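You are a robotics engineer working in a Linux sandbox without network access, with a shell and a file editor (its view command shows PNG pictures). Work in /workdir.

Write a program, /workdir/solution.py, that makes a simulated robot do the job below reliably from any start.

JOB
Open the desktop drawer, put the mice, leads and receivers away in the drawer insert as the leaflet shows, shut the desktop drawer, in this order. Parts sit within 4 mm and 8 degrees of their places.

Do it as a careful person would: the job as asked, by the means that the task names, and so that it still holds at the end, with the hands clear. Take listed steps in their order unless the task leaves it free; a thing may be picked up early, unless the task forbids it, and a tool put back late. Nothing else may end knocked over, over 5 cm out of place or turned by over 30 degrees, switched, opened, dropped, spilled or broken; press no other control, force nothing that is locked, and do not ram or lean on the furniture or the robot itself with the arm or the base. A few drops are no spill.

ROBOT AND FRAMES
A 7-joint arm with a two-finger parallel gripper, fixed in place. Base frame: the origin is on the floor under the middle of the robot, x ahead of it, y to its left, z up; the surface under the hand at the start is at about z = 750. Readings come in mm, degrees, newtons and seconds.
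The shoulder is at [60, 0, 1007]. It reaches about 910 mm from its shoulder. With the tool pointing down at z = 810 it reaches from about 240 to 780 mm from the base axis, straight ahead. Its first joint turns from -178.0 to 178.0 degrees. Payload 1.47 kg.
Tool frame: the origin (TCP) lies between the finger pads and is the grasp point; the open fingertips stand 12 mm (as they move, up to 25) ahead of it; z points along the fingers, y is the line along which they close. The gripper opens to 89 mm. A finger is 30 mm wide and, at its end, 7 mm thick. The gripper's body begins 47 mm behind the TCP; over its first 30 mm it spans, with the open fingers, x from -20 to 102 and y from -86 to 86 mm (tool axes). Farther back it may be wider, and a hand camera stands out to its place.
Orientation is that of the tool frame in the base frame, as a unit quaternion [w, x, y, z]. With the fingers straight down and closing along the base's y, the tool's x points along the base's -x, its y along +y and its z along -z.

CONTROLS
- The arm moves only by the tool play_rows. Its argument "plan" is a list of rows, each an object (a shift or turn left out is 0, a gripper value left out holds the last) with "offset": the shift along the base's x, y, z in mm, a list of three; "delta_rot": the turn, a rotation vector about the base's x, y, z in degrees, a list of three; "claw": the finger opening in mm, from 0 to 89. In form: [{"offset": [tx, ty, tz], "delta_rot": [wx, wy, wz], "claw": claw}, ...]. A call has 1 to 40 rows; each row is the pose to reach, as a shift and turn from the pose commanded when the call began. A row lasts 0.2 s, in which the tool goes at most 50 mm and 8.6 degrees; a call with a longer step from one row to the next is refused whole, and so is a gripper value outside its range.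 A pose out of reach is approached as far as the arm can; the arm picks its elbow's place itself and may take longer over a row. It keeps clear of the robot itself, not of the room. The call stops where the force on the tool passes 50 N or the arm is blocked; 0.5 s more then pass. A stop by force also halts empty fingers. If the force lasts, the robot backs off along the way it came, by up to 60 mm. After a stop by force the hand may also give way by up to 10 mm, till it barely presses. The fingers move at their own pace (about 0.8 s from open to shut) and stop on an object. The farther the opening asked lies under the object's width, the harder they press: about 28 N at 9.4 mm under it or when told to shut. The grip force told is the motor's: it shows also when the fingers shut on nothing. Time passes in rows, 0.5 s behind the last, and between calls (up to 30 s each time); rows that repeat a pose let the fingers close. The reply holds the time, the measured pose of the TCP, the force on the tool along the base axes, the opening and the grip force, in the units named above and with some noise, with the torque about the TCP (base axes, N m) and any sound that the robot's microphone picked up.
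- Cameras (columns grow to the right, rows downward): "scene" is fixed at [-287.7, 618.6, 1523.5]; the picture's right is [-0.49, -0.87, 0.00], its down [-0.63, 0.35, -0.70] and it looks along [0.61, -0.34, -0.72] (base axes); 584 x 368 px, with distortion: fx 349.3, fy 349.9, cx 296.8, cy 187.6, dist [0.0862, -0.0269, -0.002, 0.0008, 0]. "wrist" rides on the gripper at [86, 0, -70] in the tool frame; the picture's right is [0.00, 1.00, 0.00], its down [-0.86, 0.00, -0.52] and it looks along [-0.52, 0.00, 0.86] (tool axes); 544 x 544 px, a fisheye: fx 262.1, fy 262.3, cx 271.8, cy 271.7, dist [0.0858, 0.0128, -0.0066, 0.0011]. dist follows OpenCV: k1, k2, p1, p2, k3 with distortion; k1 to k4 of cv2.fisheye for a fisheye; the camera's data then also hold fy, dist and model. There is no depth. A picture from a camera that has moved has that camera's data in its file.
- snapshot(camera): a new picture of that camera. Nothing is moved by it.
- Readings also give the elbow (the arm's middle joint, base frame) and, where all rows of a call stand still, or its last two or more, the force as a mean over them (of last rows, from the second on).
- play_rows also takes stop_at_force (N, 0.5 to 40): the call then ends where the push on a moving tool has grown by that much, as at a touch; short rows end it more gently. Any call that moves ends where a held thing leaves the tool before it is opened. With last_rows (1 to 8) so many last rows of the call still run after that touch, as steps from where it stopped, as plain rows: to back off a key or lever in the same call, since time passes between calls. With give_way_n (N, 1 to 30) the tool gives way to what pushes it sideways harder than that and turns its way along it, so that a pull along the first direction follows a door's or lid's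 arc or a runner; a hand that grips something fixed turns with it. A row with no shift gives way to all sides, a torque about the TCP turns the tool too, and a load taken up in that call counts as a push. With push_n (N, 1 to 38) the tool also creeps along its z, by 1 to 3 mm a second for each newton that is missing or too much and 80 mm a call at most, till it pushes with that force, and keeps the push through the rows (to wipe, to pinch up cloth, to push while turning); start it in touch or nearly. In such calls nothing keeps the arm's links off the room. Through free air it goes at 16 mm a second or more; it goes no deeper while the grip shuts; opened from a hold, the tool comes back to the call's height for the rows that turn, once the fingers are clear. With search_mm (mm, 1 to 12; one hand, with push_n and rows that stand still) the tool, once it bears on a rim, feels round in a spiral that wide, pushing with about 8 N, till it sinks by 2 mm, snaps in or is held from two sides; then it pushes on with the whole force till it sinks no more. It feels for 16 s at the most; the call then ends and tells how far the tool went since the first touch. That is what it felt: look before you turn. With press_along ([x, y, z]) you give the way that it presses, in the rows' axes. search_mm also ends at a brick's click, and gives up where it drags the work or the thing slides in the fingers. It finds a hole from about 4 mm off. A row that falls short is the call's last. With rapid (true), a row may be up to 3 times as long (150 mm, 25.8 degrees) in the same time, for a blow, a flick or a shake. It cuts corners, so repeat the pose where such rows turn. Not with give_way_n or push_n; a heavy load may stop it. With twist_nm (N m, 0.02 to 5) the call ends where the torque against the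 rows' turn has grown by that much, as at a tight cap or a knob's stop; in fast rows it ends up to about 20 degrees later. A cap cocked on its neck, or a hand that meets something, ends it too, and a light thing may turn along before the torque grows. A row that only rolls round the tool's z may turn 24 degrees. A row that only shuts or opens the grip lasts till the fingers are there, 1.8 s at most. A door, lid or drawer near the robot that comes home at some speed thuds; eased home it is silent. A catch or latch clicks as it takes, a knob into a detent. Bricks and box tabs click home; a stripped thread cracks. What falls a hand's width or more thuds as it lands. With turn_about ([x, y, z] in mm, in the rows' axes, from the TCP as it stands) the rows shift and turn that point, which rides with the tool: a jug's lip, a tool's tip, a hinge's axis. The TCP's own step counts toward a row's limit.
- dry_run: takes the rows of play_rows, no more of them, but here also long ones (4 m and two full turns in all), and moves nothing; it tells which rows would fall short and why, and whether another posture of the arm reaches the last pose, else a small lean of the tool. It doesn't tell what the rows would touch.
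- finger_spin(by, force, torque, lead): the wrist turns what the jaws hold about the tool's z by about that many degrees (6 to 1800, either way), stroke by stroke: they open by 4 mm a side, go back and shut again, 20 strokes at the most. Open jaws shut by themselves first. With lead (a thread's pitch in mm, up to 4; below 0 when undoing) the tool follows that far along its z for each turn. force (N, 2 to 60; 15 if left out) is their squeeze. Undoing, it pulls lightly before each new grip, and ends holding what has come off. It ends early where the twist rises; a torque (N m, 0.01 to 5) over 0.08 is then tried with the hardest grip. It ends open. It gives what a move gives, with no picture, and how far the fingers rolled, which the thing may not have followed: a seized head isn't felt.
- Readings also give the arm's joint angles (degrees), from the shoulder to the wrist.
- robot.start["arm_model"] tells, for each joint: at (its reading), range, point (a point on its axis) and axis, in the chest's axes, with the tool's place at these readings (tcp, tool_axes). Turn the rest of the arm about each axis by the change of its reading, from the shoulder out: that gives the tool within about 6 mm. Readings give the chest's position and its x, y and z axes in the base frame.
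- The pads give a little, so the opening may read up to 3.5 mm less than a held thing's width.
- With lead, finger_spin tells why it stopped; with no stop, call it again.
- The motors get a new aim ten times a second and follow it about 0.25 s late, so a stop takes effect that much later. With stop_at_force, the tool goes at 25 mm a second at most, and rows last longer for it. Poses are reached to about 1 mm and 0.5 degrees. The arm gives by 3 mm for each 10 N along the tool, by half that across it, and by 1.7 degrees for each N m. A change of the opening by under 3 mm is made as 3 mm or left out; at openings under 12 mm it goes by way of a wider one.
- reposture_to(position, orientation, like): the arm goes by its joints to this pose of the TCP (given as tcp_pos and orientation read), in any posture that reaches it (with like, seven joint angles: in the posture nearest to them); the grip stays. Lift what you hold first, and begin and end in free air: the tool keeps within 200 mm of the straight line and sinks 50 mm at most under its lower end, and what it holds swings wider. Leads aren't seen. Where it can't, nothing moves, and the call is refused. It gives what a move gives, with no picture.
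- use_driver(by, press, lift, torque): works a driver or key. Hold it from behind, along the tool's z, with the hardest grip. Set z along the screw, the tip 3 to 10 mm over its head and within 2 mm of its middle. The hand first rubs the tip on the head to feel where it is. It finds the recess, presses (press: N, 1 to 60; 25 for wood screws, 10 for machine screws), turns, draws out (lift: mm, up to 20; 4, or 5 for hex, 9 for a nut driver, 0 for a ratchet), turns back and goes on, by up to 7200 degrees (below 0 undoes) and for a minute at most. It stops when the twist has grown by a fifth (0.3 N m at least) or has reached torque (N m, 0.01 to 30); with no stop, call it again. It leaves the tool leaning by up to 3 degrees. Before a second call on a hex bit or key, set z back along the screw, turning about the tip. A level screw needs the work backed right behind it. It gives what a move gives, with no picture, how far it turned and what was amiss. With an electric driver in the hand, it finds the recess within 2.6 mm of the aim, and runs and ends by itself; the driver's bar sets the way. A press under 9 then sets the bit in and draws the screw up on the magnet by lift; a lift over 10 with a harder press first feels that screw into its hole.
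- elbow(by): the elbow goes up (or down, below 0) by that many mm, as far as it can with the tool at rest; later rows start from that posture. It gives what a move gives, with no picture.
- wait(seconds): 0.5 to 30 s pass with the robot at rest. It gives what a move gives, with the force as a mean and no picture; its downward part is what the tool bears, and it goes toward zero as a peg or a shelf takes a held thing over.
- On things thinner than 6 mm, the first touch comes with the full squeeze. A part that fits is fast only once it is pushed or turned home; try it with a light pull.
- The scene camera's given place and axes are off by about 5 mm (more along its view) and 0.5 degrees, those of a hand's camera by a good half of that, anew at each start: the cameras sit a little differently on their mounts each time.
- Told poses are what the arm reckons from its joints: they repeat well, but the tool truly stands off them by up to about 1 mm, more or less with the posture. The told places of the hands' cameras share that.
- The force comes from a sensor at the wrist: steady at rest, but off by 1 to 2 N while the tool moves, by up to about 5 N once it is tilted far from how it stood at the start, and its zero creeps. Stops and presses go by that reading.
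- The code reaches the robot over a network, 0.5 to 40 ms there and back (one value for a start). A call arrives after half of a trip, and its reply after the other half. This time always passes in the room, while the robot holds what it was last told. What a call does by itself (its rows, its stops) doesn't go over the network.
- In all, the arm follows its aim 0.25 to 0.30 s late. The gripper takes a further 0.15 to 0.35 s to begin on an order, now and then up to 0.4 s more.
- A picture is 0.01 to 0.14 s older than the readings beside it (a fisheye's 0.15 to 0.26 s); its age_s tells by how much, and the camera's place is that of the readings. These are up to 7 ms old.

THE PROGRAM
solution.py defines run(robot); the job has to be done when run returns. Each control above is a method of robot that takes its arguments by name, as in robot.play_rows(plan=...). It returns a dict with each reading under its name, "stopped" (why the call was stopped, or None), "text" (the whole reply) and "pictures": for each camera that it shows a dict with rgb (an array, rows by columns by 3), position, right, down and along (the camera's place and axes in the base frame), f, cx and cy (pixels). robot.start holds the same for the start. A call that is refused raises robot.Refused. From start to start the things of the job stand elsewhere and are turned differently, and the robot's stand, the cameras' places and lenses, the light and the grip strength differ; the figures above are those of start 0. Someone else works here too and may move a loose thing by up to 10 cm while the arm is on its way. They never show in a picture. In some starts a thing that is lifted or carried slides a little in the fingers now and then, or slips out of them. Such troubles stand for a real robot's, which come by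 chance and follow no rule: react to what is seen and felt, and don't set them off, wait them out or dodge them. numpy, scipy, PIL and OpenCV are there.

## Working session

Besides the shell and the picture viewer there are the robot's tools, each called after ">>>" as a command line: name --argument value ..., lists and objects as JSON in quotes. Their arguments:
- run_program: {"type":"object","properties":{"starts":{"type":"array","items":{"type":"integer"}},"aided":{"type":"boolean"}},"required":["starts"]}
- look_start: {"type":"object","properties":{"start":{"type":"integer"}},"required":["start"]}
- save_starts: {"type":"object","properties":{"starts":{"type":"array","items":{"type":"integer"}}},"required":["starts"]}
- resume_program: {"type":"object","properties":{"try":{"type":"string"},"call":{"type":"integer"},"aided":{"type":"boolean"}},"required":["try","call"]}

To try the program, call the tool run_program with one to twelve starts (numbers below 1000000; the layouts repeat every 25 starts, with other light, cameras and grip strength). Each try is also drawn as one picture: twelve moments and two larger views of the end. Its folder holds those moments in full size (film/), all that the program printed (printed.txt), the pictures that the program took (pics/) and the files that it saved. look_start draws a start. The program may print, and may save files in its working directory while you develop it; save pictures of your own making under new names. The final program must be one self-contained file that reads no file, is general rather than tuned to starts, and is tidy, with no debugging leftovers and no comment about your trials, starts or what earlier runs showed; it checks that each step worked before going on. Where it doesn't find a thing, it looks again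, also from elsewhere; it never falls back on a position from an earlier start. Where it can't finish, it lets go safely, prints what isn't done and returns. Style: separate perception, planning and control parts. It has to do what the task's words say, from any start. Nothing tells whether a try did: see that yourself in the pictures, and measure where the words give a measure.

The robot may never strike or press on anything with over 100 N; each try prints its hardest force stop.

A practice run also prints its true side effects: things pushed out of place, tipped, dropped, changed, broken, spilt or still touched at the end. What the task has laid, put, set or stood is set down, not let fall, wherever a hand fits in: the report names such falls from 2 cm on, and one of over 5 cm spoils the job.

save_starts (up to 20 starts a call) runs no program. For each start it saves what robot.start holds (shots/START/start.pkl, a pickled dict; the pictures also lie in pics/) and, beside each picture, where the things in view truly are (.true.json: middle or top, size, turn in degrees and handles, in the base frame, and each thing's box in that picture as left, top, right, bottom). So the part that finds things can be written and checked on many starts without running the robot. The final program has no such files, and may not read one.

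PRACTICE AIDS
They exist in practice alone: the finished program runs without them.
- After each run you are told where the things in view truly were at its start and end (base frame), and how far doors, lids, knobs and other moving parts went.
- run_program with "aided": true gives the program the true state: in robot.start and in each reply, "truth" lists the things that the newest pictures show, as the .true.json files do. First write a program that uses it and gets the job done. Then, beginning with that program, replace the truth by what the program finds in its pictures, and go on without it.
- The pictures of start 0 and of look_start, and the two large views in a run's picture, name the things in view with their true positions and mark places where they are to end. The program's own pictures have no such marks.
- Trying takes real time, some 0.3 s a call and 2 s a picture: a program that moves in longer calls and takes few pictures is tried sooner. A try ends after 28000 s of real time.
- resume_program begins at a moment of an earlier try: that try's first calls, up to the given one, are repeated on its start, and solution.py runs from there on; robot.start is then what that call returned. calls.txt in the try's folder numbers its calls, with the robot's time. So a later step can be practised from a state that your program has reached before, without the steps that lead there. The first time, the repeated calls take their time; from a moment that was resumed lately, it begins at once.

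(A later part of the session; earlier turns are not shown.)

```bash
cd /workdir && cat src/c1_vision.py src/c2_cabinet.py
```

```text
# ======================================================================================
# Perception: pictures, and fitting a shape's edges to them
# ======================================================================================


def told_camera_pose(picture):
    axes = np.stack([picture["right"], picture["down"], picture["along"]], axis=1)
    pose = shift(*picture["position"])
    pose[:3, :3] = Rotation.from_matrix(axes).as_matrix()
    return pose


def sharpened(picture):
    """The picture with soft edges made about as steep as those of a sharp camera."""
    rgb = np.asarray(picture["rgb"], np.float32)
    grey = cv2.blur(rgb.mean(-1), (1, 3))
    slope, rise = np.abs(grey[:, 4:-2] - grey[:, 2:-4]) / 2, np.abs(grey[:, 6:] - grey[:, :-6])
    edges = (rise >= np.percentile(rise, 98)) & (slope == ndimage.maximum_filter1d(slope, 7, axis=1))
    steepness = max(np.median(slope[edges] / np.maximum(rise[edges], 1)), 0.1)
    amount = np.clip((0.42 / steepness) ** 2 - 1, 0, 1.5)
    return dict(picture, rgb=rgb + amount * (rgb - cv2.GaussianBlur(rgb, (0, 0), 1.5)))


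class View:
    """A picture, the pose of its camera, and the boxes that block its sight."""

    def __init__(self, picture, pose, blinds=()):
        self.picture = picture
        self.rgb = np.asarray(picture["rgb"], np.float32)
        self.pose = pose
        self.eye = pose[:3, 3]
        self.to_camera = inverse(pose)
        self.blinds = list(blinds)
        self.fisheye = picture.get("model") == "fisheye"
        self.centre = np.array([picture["cx"], picture["cy"]])
        self.focal = np.array([picture["f"], picture.get("fy", picture["f"])])

    def project(self, points):
        x, y, z = np.moveaxis(apply(self.to_camera, points), -1, 0)
        k = self.picture.get("dist", (0,) * 5)
        if self.fisheye:
            radius = np.hypot(x, y) + 1e-9
            angle = np.arctan2(radius, z)
            scale = angle * np.polyval([k[3], k[2], k[1], k[0], 1], angle ** 2) / radius
            plane = x * scale, y * scale
        else:
            x, y = (np.clip(c / np.maximum(z, 1), -1.5, 1.5) for c in (x, y))
            r2 = x * x + y * y
            scale = np.polyval([k[4], k[1], k[0], 1], r2)
            plane = (x * scale + 2 * k[2] * x * y + k[3] * (r2 + 2 * x * x),
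                     y * scale + 2 * k[3] * x * y + k[2] * (r2 + 2 * y * y))
        return np.stack(plane, -1) * self.focal + self.centre

    def colours(self, pixels):
        """The picture's colour at each of a set of pixel positions."""
        flat = np.asarray(pixels, np.float32).reshape(-1, 2)
        rows = np.resize(flat, (len(flat) // 1024 + 1, 1024, 2))
        values = cv2.remap(self.rgb, rows, None, cv2.INTER_CUBIC, borderMode=cv2.BORDER_REPLICATE)
        return values.reshape(-1, 3)[:len(flat)].reshape(*np.shape(pixels)[:-1], 3)

    def sees(self, points, blinds=()):
        pixels = self.project(points)
        height, width = self.rgb.shape[:2]
        seen = ((pixels > 3) & (pixels < (width - 4, height - 4))).all(-1)
        if self.fisheye:
            seen &= np.linalg.norm(pixels - self.centre, axis=-1) < 0.57 * width
        for box in (*self.blinds, *blinds):
            seen &= ~box.hides(self.eye, points)
        return seen


@dataclass
class Fit:
    pose: np.ndarray
    support: float  # share of the visible edge points that lie on an edge of the picture
    seen: float     # share of the shape's edge points that are visible


def edge_candidates(view, pixels, normals, contrast, reach):
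    """Offsets along each normal at which the picture has an edge, and each edge's weight."""
    steps = np.arange(-reach - 1, reach + 1.1, 0.5)
    line = pixels[:, None] + normals[:, None] * steps[:, None]
    aside = normals[:, None, ::-1] * (1, -1)
    profile = sum(view.colours(line + k * aside) for k in (-1, 0, 1)) / 3
    slope = profile[:, 2:] - profile[:, :-2]
    strength = (slope * contrast[:, None]).sum(-1)
    before, middle, after = strength[:, :-2], strength[:, 1:-1], strength[:, 2:]
    peak = (middle > before) & (middle >= after) & (middle > 0)
    fine = 0.25 * (before - after) / np.minimum(before - 2 * middle + after, -1e-6)
    relative = middle / (profile[:, 2:-2].mean(-1) + 30)
    return steps[2:-2] + fine * peak, peak * np.minimum(relative / 0.06, 3) ** 2


def observe(edges, pose, view, reach, blinds):
    """For each visible edge point: how it moves in the picture with the pose, and its candidates."""
    seen = view.sees(apply(pose, edges.points), blinds)
    points, contrast = edges.points[seen], edges.contrast[seen]
    pixels = view.project(apply(pose, points))
    tangents = unit(view.project(apply(pose, points + 0.1 * edges.tangents[seen])) - pixels)
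    normals = tangents[:, ::-1] * (-1, 1)
    moved = [view.project(apply(pose @ displacement(step), points)) for step in np.eye(6) * 0.01]
    rates = np.stack([((m - pixels) * normals).sum(1) / 0.01 for m in moved], 1)
    return rates, *edge_candidates(view, pixels, normals, contrast, reach), seen


def fit_shape(shape, pose, views, freedom, reach=12, blinds=()):
    """Move a shape so that its edges lie on those in the views.

    freedom holds the expected errors of the pose along and about the shape's own axes (0 holds
    one fixed); reach is how far, in pixels, an edge may lie from where the pose puts it.
    """
    freedom = np.array(freedom, float)
    change, support, seen = np.zeros(6), np.zeros(1), np.zeros(1)
    for span in (reach, max(reach // 2, 3), 3):
        now = pose @ displacement(change * freedom)
        parts = [observe(shape.edges(apply(inverse(now), view.eye)), now, view, span, blinds)
                 for view in views]
        rates, offsets, weights, seen = (np.concatenate(part) for part in zip(*parts))
        if len(rates) < 8:
            return Fit(pose, 0.0, 0.0)
        rates, step = rates * freedom, np.zeros(6)
        for spread in np.geomspace(span * 0.6, 0.7, 8):
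            likely = weights * np.exp(-0.5 * ((offsets - (rates @ step)[:, None]) / spread) ** 2)
            total = likely.sum(1)
            target = (likely * offsets).sum(1) / (total + 1e-9)
            support = total / (total + 0.5)
            weighted = rates.T * support / spread ** 2
            step = np.linalg.solve(weighted @ rates + np.eye(6), weighted @ target - change)
        change += step
    return Fit(pose @ displacement(change * freedom), float(support.mean()), float(seen.mean()))


# ---- The hand's camera


def balanced(picture, mount):
    """The picture without its colour cast, which the hand's white body tells."""
    view = View(picture, mount)
    white = np.median(view.colours(view.project(HAND_WHITE)), axis=0).clip(1)
    return dict(picture, rgb=view.rgb * white.mean() / white)


def find_camera_mount(pictures, told_mount):
    """The camera's pose in the tool frame, from where the open hand shows in its pictures."""
    to_camera = inverse(told_mount)
    lines = [(apply(to_camera, half), contrast) for corners, contrast in HAND_EDGES
             for half in (corners, np.multiply(corners, (1, -1, 1))[::-1])]
    blend = dict(pictures[0], rgb=np.mean([picture["rgb"] for picture in pictures], axis=0))
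    shape, views = Shape(lines, step=1.5), [View(blend, IDENTITY)]
    fits = [fit_shape(shape, shift(z=z), views, (2, 2, 5, 0.25, 0.25, 0.25), reach=24)
            for z in (0, -5, 5)]
    best = max(fits, key=lambda fit: fit.support)
    return told_mount @ inverse(best.pose) if best.support > 0.7 else None


# ---- The leaflet and the cabinet


def on_sheet(points):
    return apply(SHEET, np.c_[np.asarray(points, float), np.zeros(len(points))])


def leaflet_pattern():
    """Points spread over the sheet, and how light each of them is."""
    width, height = SHEET_SIZE
    image = np.ones((height, width), np.float32)
    for drawings, tone in ((LEAFLET_DARK_DRAWINGS, 0.3), (LEAFLET_PALE_DRAWINGS, 0.65)):
        for corners in drawings:
            cv2.fillPoly(image, [np.add(corners, (width / 2, 0)).astype(np.int32)], tone)
    image = cv2.GaussianBlur(image, (0, 0), 7)
    points = grid(np.arange(-190, 191, 20), np.arange(14, 230, 18))
    return on_sheet(points), image[points[:, 1].astype(int), points[:, 0].astype(int) + width // 2]


def guess_leaflet(view):
    """The pose at which the leaflet's pattern matches the view best, and how well, from 0 to 1."""
    points, tones = leaflet_pattern()
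    soft = View(dict(view.picture, rgb=cv2.GaussianBlur(view.rgb, (0, 0), 2)), view.pose, view.blinds)

    def match(places):
        cos, sin = np.cos(np.radians(places[:, 2:])), np.sin(np.radians(places[:, 2:]))
        world = np.stack(np.broadcast_arrays(
            places[:, :1] + cos * points[:, 0] - sin * points[:, 1],
            places[:, 1:2] + sin * points[:, 0] + cos * points[:, 1],
            DESK_HEIGHT + CABINET_TOP + points[:, 2]), -1)
        seen = soft.sees(world)
        share = seen / np.maximum(seen.sum(1, keepdims=True), 1)
        grey = soft.colours(soft.project(world)).mean(-1)
        a, b = (v - (v * share).sum(1, keepdims=True) for v in (grey, tones))
        spread = ((a * a * share).sum(1) + 30) * ((b * b * share).sum(1) + 1e-3)
        return (a * b * share).sum(1) / np.sqrt(spread) * np.minimum(seen.mean(1) / 0.7, 1)

    spots = grid(*[np.arange(-1000, 1001, 18)] * 2)
    spots = spots[np.abs(np.linalg.norm(spots, axis=1) - 720) < 200]
    spots = spots[view.sees(np.c_[spots, np.full(len(spots), DESK_HEIGHT + 2 * CABINET_TOP)])]
    if not len(spots):
        return IDENTITY, 0.0
    facing = np.degrees(np.arctan2(spots[:, 1], spots[:, 0])) - 90
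    rounds = [np.c_[spots, facing + askew] for askew in range(-24, 25, 6)]
    places = np.vstack(rounds)[np.argsort(np.concatenate([match(r) for r in rounds]))[-12:]]
    for step in (8, 4, 2):
        places = (places[:, None] + grid(*[(-step, 0, step)] * 3) * (1, 1, 0.3)).reshape(-1, 3)
        places = places[np.argsort(match(places))[-12:]]
    x, y, yaw = places[-1]
    return shift(x, y, DESK_HEIGHT + CABINET_TOP) @ turn(z=yaw), float(match(places[-1:])[0])


def fit_leaflet(pose, views):
    drawings = LEAFLET_DARK_DRAWINGS + LEAFLET_PALE_DRAWINGS[:2]
    shape = Shape([(on_sheet(corners + corners[:1]), DARK_LEFT) for corners in drawings], step=6)
    fits = [fit_shape(shape, pose @ shift(x, y), views, (15, 15, 0, 0, 0, 3), reach=16)
            for x, y in ((0, 0), (-15, 0), (15, 0), (0, -15), (0, 15))]
    best = max(fits, key=lambda fit: fit.support)
    return best.pose if best.support > 0.65 else None


def read_leaflet(pose, view):
    """The kinds of mice from left to right, as the leaflet's view from above shows them."""
    patches = np.array([apply(pose, on_sheet(grid((-3, 0, 3), (-3, 0, 3)) + spot))
                        for spot in LEAFLET_MICE])
    if not view.sees(patches).all():
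        return None
    tones = view.colours(view.project(patches)).mean((1, 2))
    order = np.sort(tones)
    if order[2] < 1.4 * order[1]:
        return None
    return [WHITE_MOUSE if tone > order[1] else BLACK_MOUSE for tone in tones]


def front_shape():
    """The shut cabinet's front: panel, seam, sides and handle."""
    w, top = HALF_FRONT - 0.5, CABINET_TOP - 1
    _, y, z = HANDLE
    ring = [(4.5 * np.cos(a), 4.5 * np.sin(a)) for a in np.radians(np.arange(0, 360, 30))]
    bar = np.array([(x, y + a, z + b) for x in (-48, 48) for a, b in ring])
    outline = [(-w, 130, top), (-w, 1, top), (-w, 1, 1), (w, 1, 1), (w, 1, top), (w, 130, top)]
    return Shape([(outline, LIGHT_LEFT), ([(w, 18.5, top), (-w, 18.5, top)], LIGHT_LEFT)],
                 [(bar, LIGHT_LEFT)], step=5)


def fit_cabinet(guess, views):
    """The pose of the shut cabinet, from a guess that may be some centimetres off."""
    fits = [fit_shape(front_shape(), guess @ shift(x, y), views, (10, 6, 0, 0, 0, 2), reach=8)
            for x, y in grid(np.arange(-45, 46, 15), (0, -10))]
    best = max(fits, key=lambda fit: fit.support)
    return best.pose if best.support > 0.5 else None
```

```bash
cd /workdir && cat src/c3_things.py src/c4_tumbled.py
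```

```text
# ---- The things

FLAT = np.array([1, 1, 0, 0, 0, 2])  # the freedom of a thing that lies flat on a known surface
END_FOR_END = turn(z=180)


@functools.lru_cache(maxsize=None)
def shape_of(kind, backdrop):
    """The kind's edges in front of the "desk", the blue "insert" or "anything"."""
    lines, small = [], kind in (RECEIVER, *LYING_RECEIVERS)
    if small and (backdrop == "desk" or kind.standing):  # only the top stands out
        top = rounded_rectangle(0, 0, *np.ptp(kind.body[:, :2], axis=0) - 0.6, 1) + kind.top - (0, 0, 0.3)
        return Shape([(top, LIGHT_LEFT)], step=1.5)
    if kind in MICE:
        lines = with_mirror_image(MOUSE_WELL, DARK_LEFT) + sum(map(dark_line, MOUSE_SEAMS), [])
    if kind is BLACK_MOUSE:
        lines += with_mirror_image(MOUSE_WHEEL, LIGHT_LEFT)
    if kind in (LEAD, LEAD_ON_BACK):
        lines = [(LEAD_BAND, BLUE_LEFT)] + with_mirror_image(LEAD_PLUG_SIDE, LIGHT_LEFT)
        lines += [(apply(END_FOR_END, corners), contrast) for corners, contrast in lines]
    if kind is LEAD_ON_SIDE:
        lines = [(apply(end, LEAD_BAND) * (0.7, 1, 1.5), BLUE_LEFT) for end in (IDENTITY, END_FOR_END)]
    dark = {"desk": MUCH_DARKER_LEFT, "insert": GREY_LEFT, "anything": BLACK_LEFT}[backdrop]
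    outline = LIGHT_LEFT if kind.light else DARK_BLUISH_LEFT if kind is STAND else dark
    body = kind.body[kind.body[:, 2] > 5] if kind is WHITE_MOUSE else kind.body  # its foot is in shade
    return Shape(lines, [(body, outline)], step=1.5 if small else 3)


def other_way_round(kind, pose):
    return pose @ shift(*kind.top) @ END_FOR_END @ shift(*-kind.top)


def grey_at(view, pose, points):
    return view.colours(view.project(apply(pose, points))).mean(-1)


def blueness(colours):
    return (colours[..., 2] - colours[..., 0]) / (colours.mean(-1) + 15)


def heading_evidence(kind, pose, view):
    """Above 0 where the thing's wheel or silver plug is at the end that the pose says."""
    def stands_out(candidate, line, half_width):
        points = np.linspace(*line, 7)[:, None] + grid(np.linspace(-half_width, half_width, 13), [0], [0])
        profile = grey_at(view, candidate, points).mean(0)
        return np.abs(profile - np.linspace(profile[0], profile[-1], len(profile))).max() + 3

    def mark(candidate):
        if kind in MICE:
            return stands_out(candidate, np.multiply(MOUSE_WHEEL, (0, 1, 1)), 9)
        if kind in LYING_RECEIVERS:
            return stands_out(candidate, [(0, y, 0.8 * kind.size[2]) for y in (-10, -15)], 12)
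        return grey_at(view, candidate, np.array(LEAD_PLUG)[:, None] + grid((-1.5, 0, 1.5), [0], [0])).max(1).mean()

    ends = apply(pose, grid([0], (-25, 25), [kind.size[2]]))
    if kind not in (*MICE, LEAD, *LYING_RECEIVERS) or not view.sees(ends).all():
        return 0.0
    return float(np.log((mark(pose) + 1) / (mark(other_way_round(kind, pose)) + 1)))


def plug_depth(pose, view, blinds):
    """How far a lead's silver plug lies under its band, as a close view from either end shows it."""
    eye_x, eye_y, eye_z = apply(inverse(pose), view.eye)
    side = np.sign(eye_y)

    def shift_of_far_edge(y, across, weights):
        shifts = -side * np.arange(-5, 5, 0.1)
        colours = view.colours(view.project(apply(pose, grid(across, y + shifts, [LEAD_FACE]))))
        profile = (colours @ weights).reshape(len(across), -1).mean(0)
        return shifts[ndimage.gaussian_filter1d(profile, 5, order=1).argmin()]

    middle_line = apply(pose, grid([0], range(-32, 13, 4), [LEAD_FACE]))
    if abs(eye_y) < 25 + 3 * abs(eye_x) or not view.sees(middle_line, blinds).all():
        return 0.0
    end = LEAD_PLUG_ENDS[int(side < 0)]
    plug = shift_of_far_edge(end, (-1, 0, 1), (1, 0, 0))
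    band = shift_of_far_edge(-7.9 * side, (-7, -6, -5, -4, 4, 5, 6, 7), (-1, 0, 1))
    return float((plug - band) * (eye_z - LEAD_FACE) / (eye_y - end))


def fit_thing(kind, pose, views, error, backdrop="desk", blinds=()):
    """Fit a thing whose pose is known to about error mm, and find which way round it lies."""
    def fit_from(start):
        return fit_shape(shape_of(kind, backdrop), start, views, FLAT * error, reach, blinds)

    pixel = min(np.linalg.norm(view.eye - pose[:3, 3]) / view.focal[0] for view in views)
    reach = int(np.clip(2 * error / pixel, 4, 24))
    fit = fit_from(pose)
    if error > 4 and 0.15 < fit.support < 0.8:
        others = [fit_from(pose @ displacement(sign * error * np.array(step))) for sign in (1, -1)
                  for step in ((1, 0, 0, 0, 0, 0), (0, 1, 0, 0, 0, 0), (0, 0, 0, 0, 0, 1.5))]
        fit = max([fit] + others, key=lambda entry: entry.support)
    if kind in MICE_ON_SIDE:
        return max(fit, fit_from(other_way_round(kind, fit.pose)), key=lambda entry: entry.support)
    if sum(heading_evidence(kind, fit.pose, view) for view in views) < -0.1:
        fit = fit_from(other_way_round(kind, fit.pose))
    return fit


class SurfaceMap:
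    """The desk or the insert as one view shows it, drawn from above."""

    STEP = 2.5
    LEVEL = 14.0  # what is this high over the surface is drawn in its true place

    def __init__(self, view, frame, ranges, backdrop, blinds):
        self.view, self.frame, self.backdrop = view, frame, backdrop
        self.origin = np.array(ranges)[:, 0]
        axes = [np.arange(low, high, self.STEP) for low, high in ranges]
        points = apply(frame, grid(*axes, [self.LEVEL])).reshape(*map(len, axes), 3)
        self.points = points
        self.seen = view.sees(points, blinds) & (unit(view.eye - points)[..., 2] > 0.55)
        colours = view.colours(view.project(points)).clip(0, 255)
        colours[~self.seen] = np.median(colours[self.seen], axis=0) if self.seen.any() else 128
        if backdrop == "desk":
            ground = cv2.medianBlur(colours.astype(np.uint8), 81).astype(np.float32)
            tone = colours[..., :2].mean(-1) / (ground[..., :2].mean(-1) + 1)
            self.light = np.clip((tone - 1) / 0.35, 0, 1)
            self.dark = np.clip((0.85 - ndimage.grey_opening(tone, 7)) / 0.5, 0, 1)
        else:
            blue = blueness(cv2.GaussianBlur(colours, (0, 0), 0.6))
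            ground = np.median(colours[blue >= np.median(blue)], axis=0)
            foreign = np.clip(2 - 3 * blue / max(blueness(ground), 0.1), 0, 1)
            tone = colours[..., 0] / ground[2]
            self.light, self.dark = foreign * (tone > 1), foreign * (tone < 0.75)

    def cells(self, points):
        cells = (apply(inverse(self.frame), points)[..., :2] - self.origin) / self.STEP
        return tuple(np.moveaxis(np.clip(cells.round(), 0, np.subtract(self.seen.shape, 1)), -1, 0)
                     .astype(int))

    def drawn_at(self, points):
        """Where points of any height are drawn, in cells and fractions of cells."""
        eye, points = (apply(inverse(self.frame), part) for part in (self.view.eye, points))
        rays = points - eye
        spots = eye[:2] + rays[..., :2] * (self.LEVEL - eye[2]) / np.minimum(rays[..., 2:], -1)
        return (spots - self.origin) / self.STEP

    def shows_bare(self, points):
        cells = self.cells(points)
        return self.seen[cells] & (np.maximum(self.light, self.dark)[cells] < 0.5)

    def sighted(self, pose, height):
        """Where a thing is whose patch is drawn at the pose, but is at this height over the surface."""
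        ray = self.view.eye - apply(pose, (0, 0, self.LEVEL))
        return shift(*ray[:2] * (height - self.LEVEL) / ray[2]) @ pose

    def patches(self, width, length, light, least):
        """Poses at which a patch of this size stands out from what is around it, best first."""
        seen = self.seen.astype(np.float32)
        strength = ((self.light if light else self.dark) * seen).astype(np.float32)
        side = np.arange(-26, 27) * self.STEP
        spots, yaws, scores = grid(side, side, [0]), np.arange(0, 180, 15), []
        for yaw in yaws:
            x, y, _ = np.abs(apply(turn(z=-yaw), spots)).T
            beyond = np.maximum(x - width / 2, y - length / 2).reshape(len(side), -1)
            means = []
            for part in (beyond < -2, (beyond > 4) & (beyond < 12)):
                kernel = (part / part.sum()).astype(np.float32)
                share, total = (cv2.filter2D(m, -1, kernel, borderType=cv2.BORDER_CONSTANT)
                                for m in (seen, strength))
                means.append(total / np.maximum(share, 0.8 if not means else 0.3))
            scores.append(means[0] - means[1])
        best = np.max(scores, axis=0)
        peaks = np.argwhere((best == ndimage.maximum_filter(best, 13)) & (best > least))
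        return [self.frame @ shift(*(self.origin + peak * self.STEP))
                @ turn(z=yaws[np.argmax([score[tuple(peak)] for score in scores])])
                for peak in sorted(peaks, key=lambda peak: -best[tuple(peak)])[:6]]


def has_marks(kind, pose, views):
    """Whether a mouse shows its wheel, and a lead its blue band and its plug, in any of the views."""
    def band(view):
        points = grid((-4, 0, 4), (-30, 0, 30), [kind.size[2] - 1])
        blue = blueness(view.colours(view.project(apply(pose, points))).reshape(3, 3, 3).mean(0))
        return blue[1] - max(blue[0], blue[2])

    if kind in (*MICE, LEAD) and max(heading_evidence(kind, pose, view) for view in views) < 0.5:
        return False
    return kind.name != LEAD.name or max(map(band, views)) > 0.15


def is_new(thing, others):
    """Whether the thing doesn't take up the same room as any of the others."""
    return all(thing.box.distance(other.middle) >= 3 and other.box.distance(thing.middle) >= 3
               for other in others)


def is_outside(thing, boxes):
    return all(box.distance(thing.middle) > 3 for box in boxes)


def views_showing(maps, pose):
    """Of the maps' views that show this spot, the three that look down on it most steeply."""
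    views = [surface.view for surface in maps if surface.seen[surface.cells(pose[:3, 3])]]
    return sorted(views, key=lambda view: -unit(view.eye - pose[:3, 3])[2])[:3]


def best_first(found):
    """The things of (score, thing) pairs by falling score, leaving out any that overlap a better one."""
    things = []
    for _, thing in sorted(found, key=lambda entry: -entry[0]):
        if is_new(thing, things):
            things.append(thing)
    return things


def find_things(maps, kinds, blinds):
    """All things of these kinds that lie flat on the desk, the clearest first."""
    found = []
    for kind in kinds:
        width = np.ptp(kind.body[:, 0]) - 1
        settled = []
        for surface in maps:
            for pose in surface.patches(width, kind.size[1] - 4, kind.light, 0.25):
                views = views_showing(maps, pose)
                if not views or any(gap(pose, done)[0] < 25 for done in settled):
                    continue
                fit = fit_thing(kind, pose, views, 6, "desk", blinds)
                thing = Thing(kind, fit.pose)
                if (fit.support > (0.55 if kind.standing else 0.42) and fit.seen > 0.4
                        and has_marks(kind, fit.pose, views) and is_outside(thing, blinds)):
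                    found.append((fit.support - 0.2 * (kind is STAND), thing))
                    settled += [fit.pose] * (fit.support > 0.65)
    return best_first(found)


def is_white(thing, views):
    """Whether the top of a small thing is lighter than what is round it, on every side."""
    width, length = np.ptp(thing.kind.body[:, :2], axis=0)
    top = thing.pose @ shift(*thing.kind.top)
    sides = np.array([(1, 0, 0), (-1, 0, 0), (0, 1, 0), (0, -1, 0)]) * (width / 2 + 14, length / 2 + 14, 0)
    inside = grid((-width / 4, width / 4), (-length / 4, length / 4), [0])
    ratios = [grey_at(view, top, inside).mean() / np.sort(grey_at(view, top, sides))[-2] for view in views]
    return np.median(ratios) > 1.15


def find_strays(maps, known, blinds):
    """Receivers that stand or lie on the mapped surface, or lie on the stand, the clearest first."""
    found = []
    for surface in maps:
        for pose in surface.patches(14, 18, True, 0.2):
            views = views_showing(maps, pose)
            under = {thing.kind for thing in known if thing.box.distance(apply(pose, (0, 0, 14))) < 4}
            if not views or under - {STAND}:
                continue
            ways = [(RECEIVER, 0), *itertools.product(LYING_RECEIVERS, {0, STAND.size[2] * bool(under)})]
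            for kind, floor in ways:
                start = raised(surface.sighted(pose, floor + kind.size[2]), floor) @ shift(*-kind.top[:2])
                fit = fit_thing(kind, start @ turn(z=90 * (kind is RECEIVER)), views, 5, "desk", blinds)
                thing = Thing(kind, fit.pose)
                if (fit.support > 0.6 and fit.seen > 0.6 and is_white(thing, views)
                        and is_outside(thing, blinds) and is_new(thing, known)):
                    found.append((fit.support * fit.seen ** 0.5, thing))
    return best_first(found)


def receivers_in(stand, maps):
    """The receivers that stand in the slots of the stand."""
    found = []
    for slot in (stand.pose @ slot for slot in STAND_SLOTS):
        views = views_showing(maps, slot)
        fit = views and fit_thing(RECEIVER, slot, views, 2)
        if fit and fit.support > 0.65 and gap(fit.pose, slot)[0] < 3.5:
            found.append(Thing(RECEIVER, slot))
    return found


def insert_shape():
    holes = [rounded_rectangle(*pocket[:2, 3], *size) for pockets, size in
             ((MOUSE_POCKETS, (61, 105, 20)), (LEAD_POCKETS, (30.4, 86, 7))) for pocket in pockets]
    shape = Shape([(hole, DARK_LEFT) for hole in holes], step=2.5)
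    shape.lines += [Edges.line(rounded_rectangle(*slot[:2, 3], 12.8, 5.2, 0.2), DARK_LEFT, 1.2)
                    for slot in RECEIVER_SLOTS]
    return shape


def drawer_shape():
    """The insert's rim and the top of the drawer's front, in the insert's frame."""
    top = rounded_rectangle(0, 9, 2 * HALF_FRONT - 1, 18, 0.2) + (0, 0, CABINET_TOP - 0.8)
    return Shape([(rounded_rectangle(0, 0, *INSERT_SIZE, 0.2), BLUE_LEFT),
                  (apply(inverse(INSERT), top), LIGHT_LEFT)], step=6)


def fit_insert(world, shape, views, error, blinds=()):
    blinds = [*world.cabinet.blinds(), *blinds] + [thing.box.grown(3) for thing in world.things()]
    freedom = (error, error, 0, 0, 0, error / 6)
    return fit_shape(shape, world.cabinet.insert, views, freedom, 4 + 3 * error, blinds)


def locate_drawer(world, views):
    """The cabinet with its drawer where the views show it; a knock may have sent it in."""
    cabinet = world.cabinet
    fits = [fit_insert(world.with_drawer_at(opened), drawer_shape(), views, 4)
            for opened in cabinet.opened - np.arange(0, 130, 10)]
    best = max(fits, key=lambda fit: fit.support * fit.seen ** 0.3)
    return cabinet.with_insert_at(best.pose) if best.support > 0.45 else cabinet


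def locate_pockets(world, view, load):
    """The cabinet with its insert where a close view shows the pockets, past the load's box."""
    fit = fit_insert(world, insert_shape(), [view], 1.5, [load.grown(1)])
    return world.cabinet.with_insert_at(fit.pose) if fit.support > 0.5 else world.cabinet


def fit_held(kind, tool, hold, view):
    """The tool's pose in the frame of the thing that it holds, which may have slid from hold."""
    across = np.abs(hold[:3, 1])
    freedom = np.r_[np.array([0.7, 0.7, 2]) - 0.4 * across, 0.5 + across]
    expected, shape = tool @ inverse(hold), shape_of(kind, "insert")
    lengthwise = (0,) if kind is RECEIVER else (0, -7, 7, -14, 14, -21, 21)
    fits = [(fit_shape(shape, shift(z=-slide) @ expected @ shift(y=y), [view], freedom * (1 + abs(y) / 7), 8),
             0.05 * bool(y) + 0.01 * bool(slide)) for y in lengthwise for slide in (0, 5)]
    best, _ = max(fits, key=lambda entry: entry[0].support - entry[1])
    return inverse(best.pose) @ tool if best.support > 0.35 else hold


# ---- Things that have fallen on or against something, and may lie at any angle

WAYS_TO_LIE = {**{mouse: (mouse, back, side) for mouse, back, side in zip(MICE, MICE_ON_BACK, MICE_ON_SIDE)},
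               LEAD: (LEAD,), RECEIVER: LYING_RECEIVERS}
PITCHES = [(-30, 30), (30, 55), (55, 85)]  # a lead is slim, and is easily mistaken for a wall's shadow
COMPASS = np.array([(np.cos(angle), np.sin(angle)) for angle in np.radians(np.arange(0, 360, 15))])


class Patches:
    """A map's votes on where a thing of some kind may be: above 0 for, below 0 against."""

    def __init__(self, surface, kind, known, walls):
        self.surface, rays = surface, surface.points - surface.view.eye
        feet = surface.points - rays * (surface.LEVEL - 1) / rays[..., 2:]
        telling = (surface.seen & surface.view.sees(feet, walls)).astype(np.float32)
        for thing in known:
            if thing.kind.light == kind.light:
                cells = surface.drawn_at(apply(thing.pose, thing.kind.body))
                outline = cv2.convexHull(cells[:, ::-1].round().astype(np.int32))
                cv2.fillConvexPoly(telling, outline, 0)
                cv2.polylines(telling, [outline], True, 0, 2)
        light, dark = np.minimum(2 * surface.light, 1), surface.dark
        own, other = (light, dark) if kind.light else (dark, light)
        if kind is LEAD:  # its band and its plug make gaps in it
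            own = cv2.morphologyEx(own * telling * (ndimage.maximum_filter(light, 3) < 0.5), cv2.MORPH_CLOSE,
                                   cv2.getStructuringElement(cv2.MORPH_ELLIPSE, (13, 13)))
        self.votes = (telling * np.maximum(1.6 * own - 0.6, 0.3 * other - 0.6)).astype(np.float32)
        self.blurred = ndimage.gaussian_filter(self.votes, np.median(kind.size) / 4 / surface.STEP)

    def votes_for(self, points):
        return ndimage.map_coordinates(self.blurred, self.surface.drawn_at(points).T, order=1)

    def votes_within(self, bodies):
        """For each of these convex bodies, the sum of the votes within its outline."""
        cells = self.surface.drawn_at(bodies)
        middles = cells.mean(1, keepdims=True)
        corners = np.take_along_axis(cells - middles, (cells @ COMPASS.T).argmax(1)[..., None], 1)
        sides = np.roll(corners, -1, axis=1) - corners
        areas = (corners[..., 0] * sides[..., 1] - corners[..., 1] * sides[..., 0]) / 2
        spots = np.array([middles + outward * (corners + along * sides) for along in (1 / 6, 1 / 2, 5 / 6)
                          for outward in np.sqrt(np.arange(0.1, 1, 0.2))], np.float32)
        votes = cv2.remap(self.votes.T, spots.reshape(len(spots), -1, 2), None, cv2.INTER_LINEAR)
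        return (votes.mean(0).reshape(areas.shape) * areas).sum(1)


def patches_for(kind, maps, world):
    walls = [wall.grown(1) for wall in world.cabinet.boxes()[:-1]]
    return [Patches(surface, kind, world.things(), walls) for surface in maps]


def cover_of(kind, bodies, patches):
    """For each of these bodies of a kind, by about how many maps more show it than don't."""
    area = np.prod(sorted(kind.size)[1:]) / SurfaceMap.STEP ** 2
    return sum(part.votes_within(bodies) for part in patches) / area


def likely_spots(kind, patches, cabinet):
    """Points in the room at which several maps agree that there is something, the surest first."""
    step = max(min(kind.size) / 4, 4)
    points = apply(cabinet.pose, grid(*(np.arange(*span, step) for span in (*DESK_STRIP, (4, 100)))))
    votes = sum(part.votes_for(points) for part in patches)
    while votes.max() > 0.6:
        spot = points[votes.argmax()]
        votes[np.linalg.norm(points - spot, axis=1) < 0.6 * max(kind.size)] = 0
        yield spot


def fit_patches(kind, spot, pitches, patches, cabinet):
    """The pose near the spot in which the kind covers the patches best, and how well it does."""
    body = kind.body[::2] - (0, 0, kind.size[2] / 2)
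    floor = cabinet.insert[2, 3] - 9 if cabinet.contains(spot) else DESK_HEIGHT

    def misfit(numbers):
        turns = Rotation.from_euler("ZXY", numbers[3:].T, degrees=True).as_matrix()
        bodies = body @ turns.transpose(0, 2, 1) + numbers[:3].T[:, None]
        buried = np.maximum(floor - bodies[..., 2].min(1), 0)
        return buried / 10 - cover_of(kind, bodies, patches)

    reach = 0.45 * max(kind.size)
    bounds = [(middle - reach, middle + reach) for middle in spot] + [(-200, 200), pitches, (-45, 45)]
    best = optimize.differential_evolution(misfit, bounds, popsize=12, maxiter=80, tol=0.005, polish=False,
                                           recombination=0.9, vectorized=True, updating="deferred", seed=0)
    yaw, pitch, roll = best.x[3:]
    middle = shift(*best.x[:3]) @ turn(z=yaw) @ turn(x=pitch) @ turn(y=roll)
    return middle @ shift(z=-kind.size[2] / 2), -best.fun


def levelled(pose):
    """The pose, laid flat on the desk if it is nearly so."""
    if pose[2, 3] > DESK_HEIGHT + 4 or pose[2, 2] < 0.99:
        return pose
    return shift(*pose[:2, 3], DESK_HEIGHT) @ turn(z=bearing(pose[:3, 0]))


def find_tumbled(kind, maps, world):
    """Things of this kind, however they lie; the clearest first."""
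    patches, walls, found = patches_for(kind, maps, world), world.cabinet.boxes()[:-1], []
    for spot in itertools.islice(likely_spots(kind, patches, world.cabinet), 3):
        telling = [part for part in patches if abs(part.votes_for(spot[None])[0]) > 0.02]
        views = sorted({part.surface.view for part in telling},
                       key=lambda view: np.linalg.norm(view.eye - spot))[:4]
        for way, pitches in itertools.product(WAYS_TO_LIE[kind], PITCHES if kind is LEAD else [(-75, 75)]):
            pose, cover = fit_patches(way, spot, pitches, telling, world.cabinet)
            for start in (pose, other_way_round(way, pose)):
                fit = fit_shape(shape_of(way, "anything"), start, views, (3, 3, 3, 6, 4, 4), 6, walls)
                thing = Thing(way, levelled(fit.pose))
                marked = way in MICE and has_marks(way, fit.pose, views)
                likelihood = 1 + 0.25 * marked - 0.4 * fit.pose[2, 0] ** 2  # it seldom rests on an edge
                if (fit.support > (0.6 if kind is RECEIVER else 0.42) and cover > 0.5
                        and is_outside(thing, walls) and is_new(thing, world.things())):
                    found.append((fit.support * cover * likelihood, thing))
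    return best_first(found)


def find_fallen(kind, maps, world):
    """Mice or leads that lie flat on the desk, but on their side or back; the clearest first."""
    patches, ways = patches_for(kind, maps, world), [way for way in FALLEN if way.standing is kind]
    return [thing for thing in find_things(maps, ways, world.cabinet.boxes())
            if cover_of(kind, apply(thing.pose, thing.kind.body)[None], patches)[0] > 0.5
            and is_new(thing, world.things())]


def searches_for(kind, world, desk, insert, thorough):
    """What one search after another finds of a kind that is missing; desk and insert are maps."""
    if kind is RECEIVER:
        yield find_strays(desk, world.things(), world.cabinet.boxes())
        yield find_strays(insert, world.things(), world.cabinet.blinds())
    if insert:
        yield find_tumbled(kind, insert, world)
    if thorough and kind is not RECEIVER:
        yield find_fallen(kind, desk, world)
    if thorough:
        yield find_tumbled(kind, desk + insert, world)


def take_stock(world, desk, insert, thorough):
    """Find the loose things anew, in maps of the desk and of the insert."""
    world.maps = desk
    world.learn(find_things(desk, (*MICE, LEAD, STAND), world.cabinet.boxes()))
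    for stand in world.all_loose(STAND):
        world.learn(world.loose + receivers_in(stand, desk))
    for kind in world.missing():
        for found in searches_for(kind, world, desk, insert, thorough):
            world.learn(world.loose + found)
            if kind not in world.missing():
                break
```

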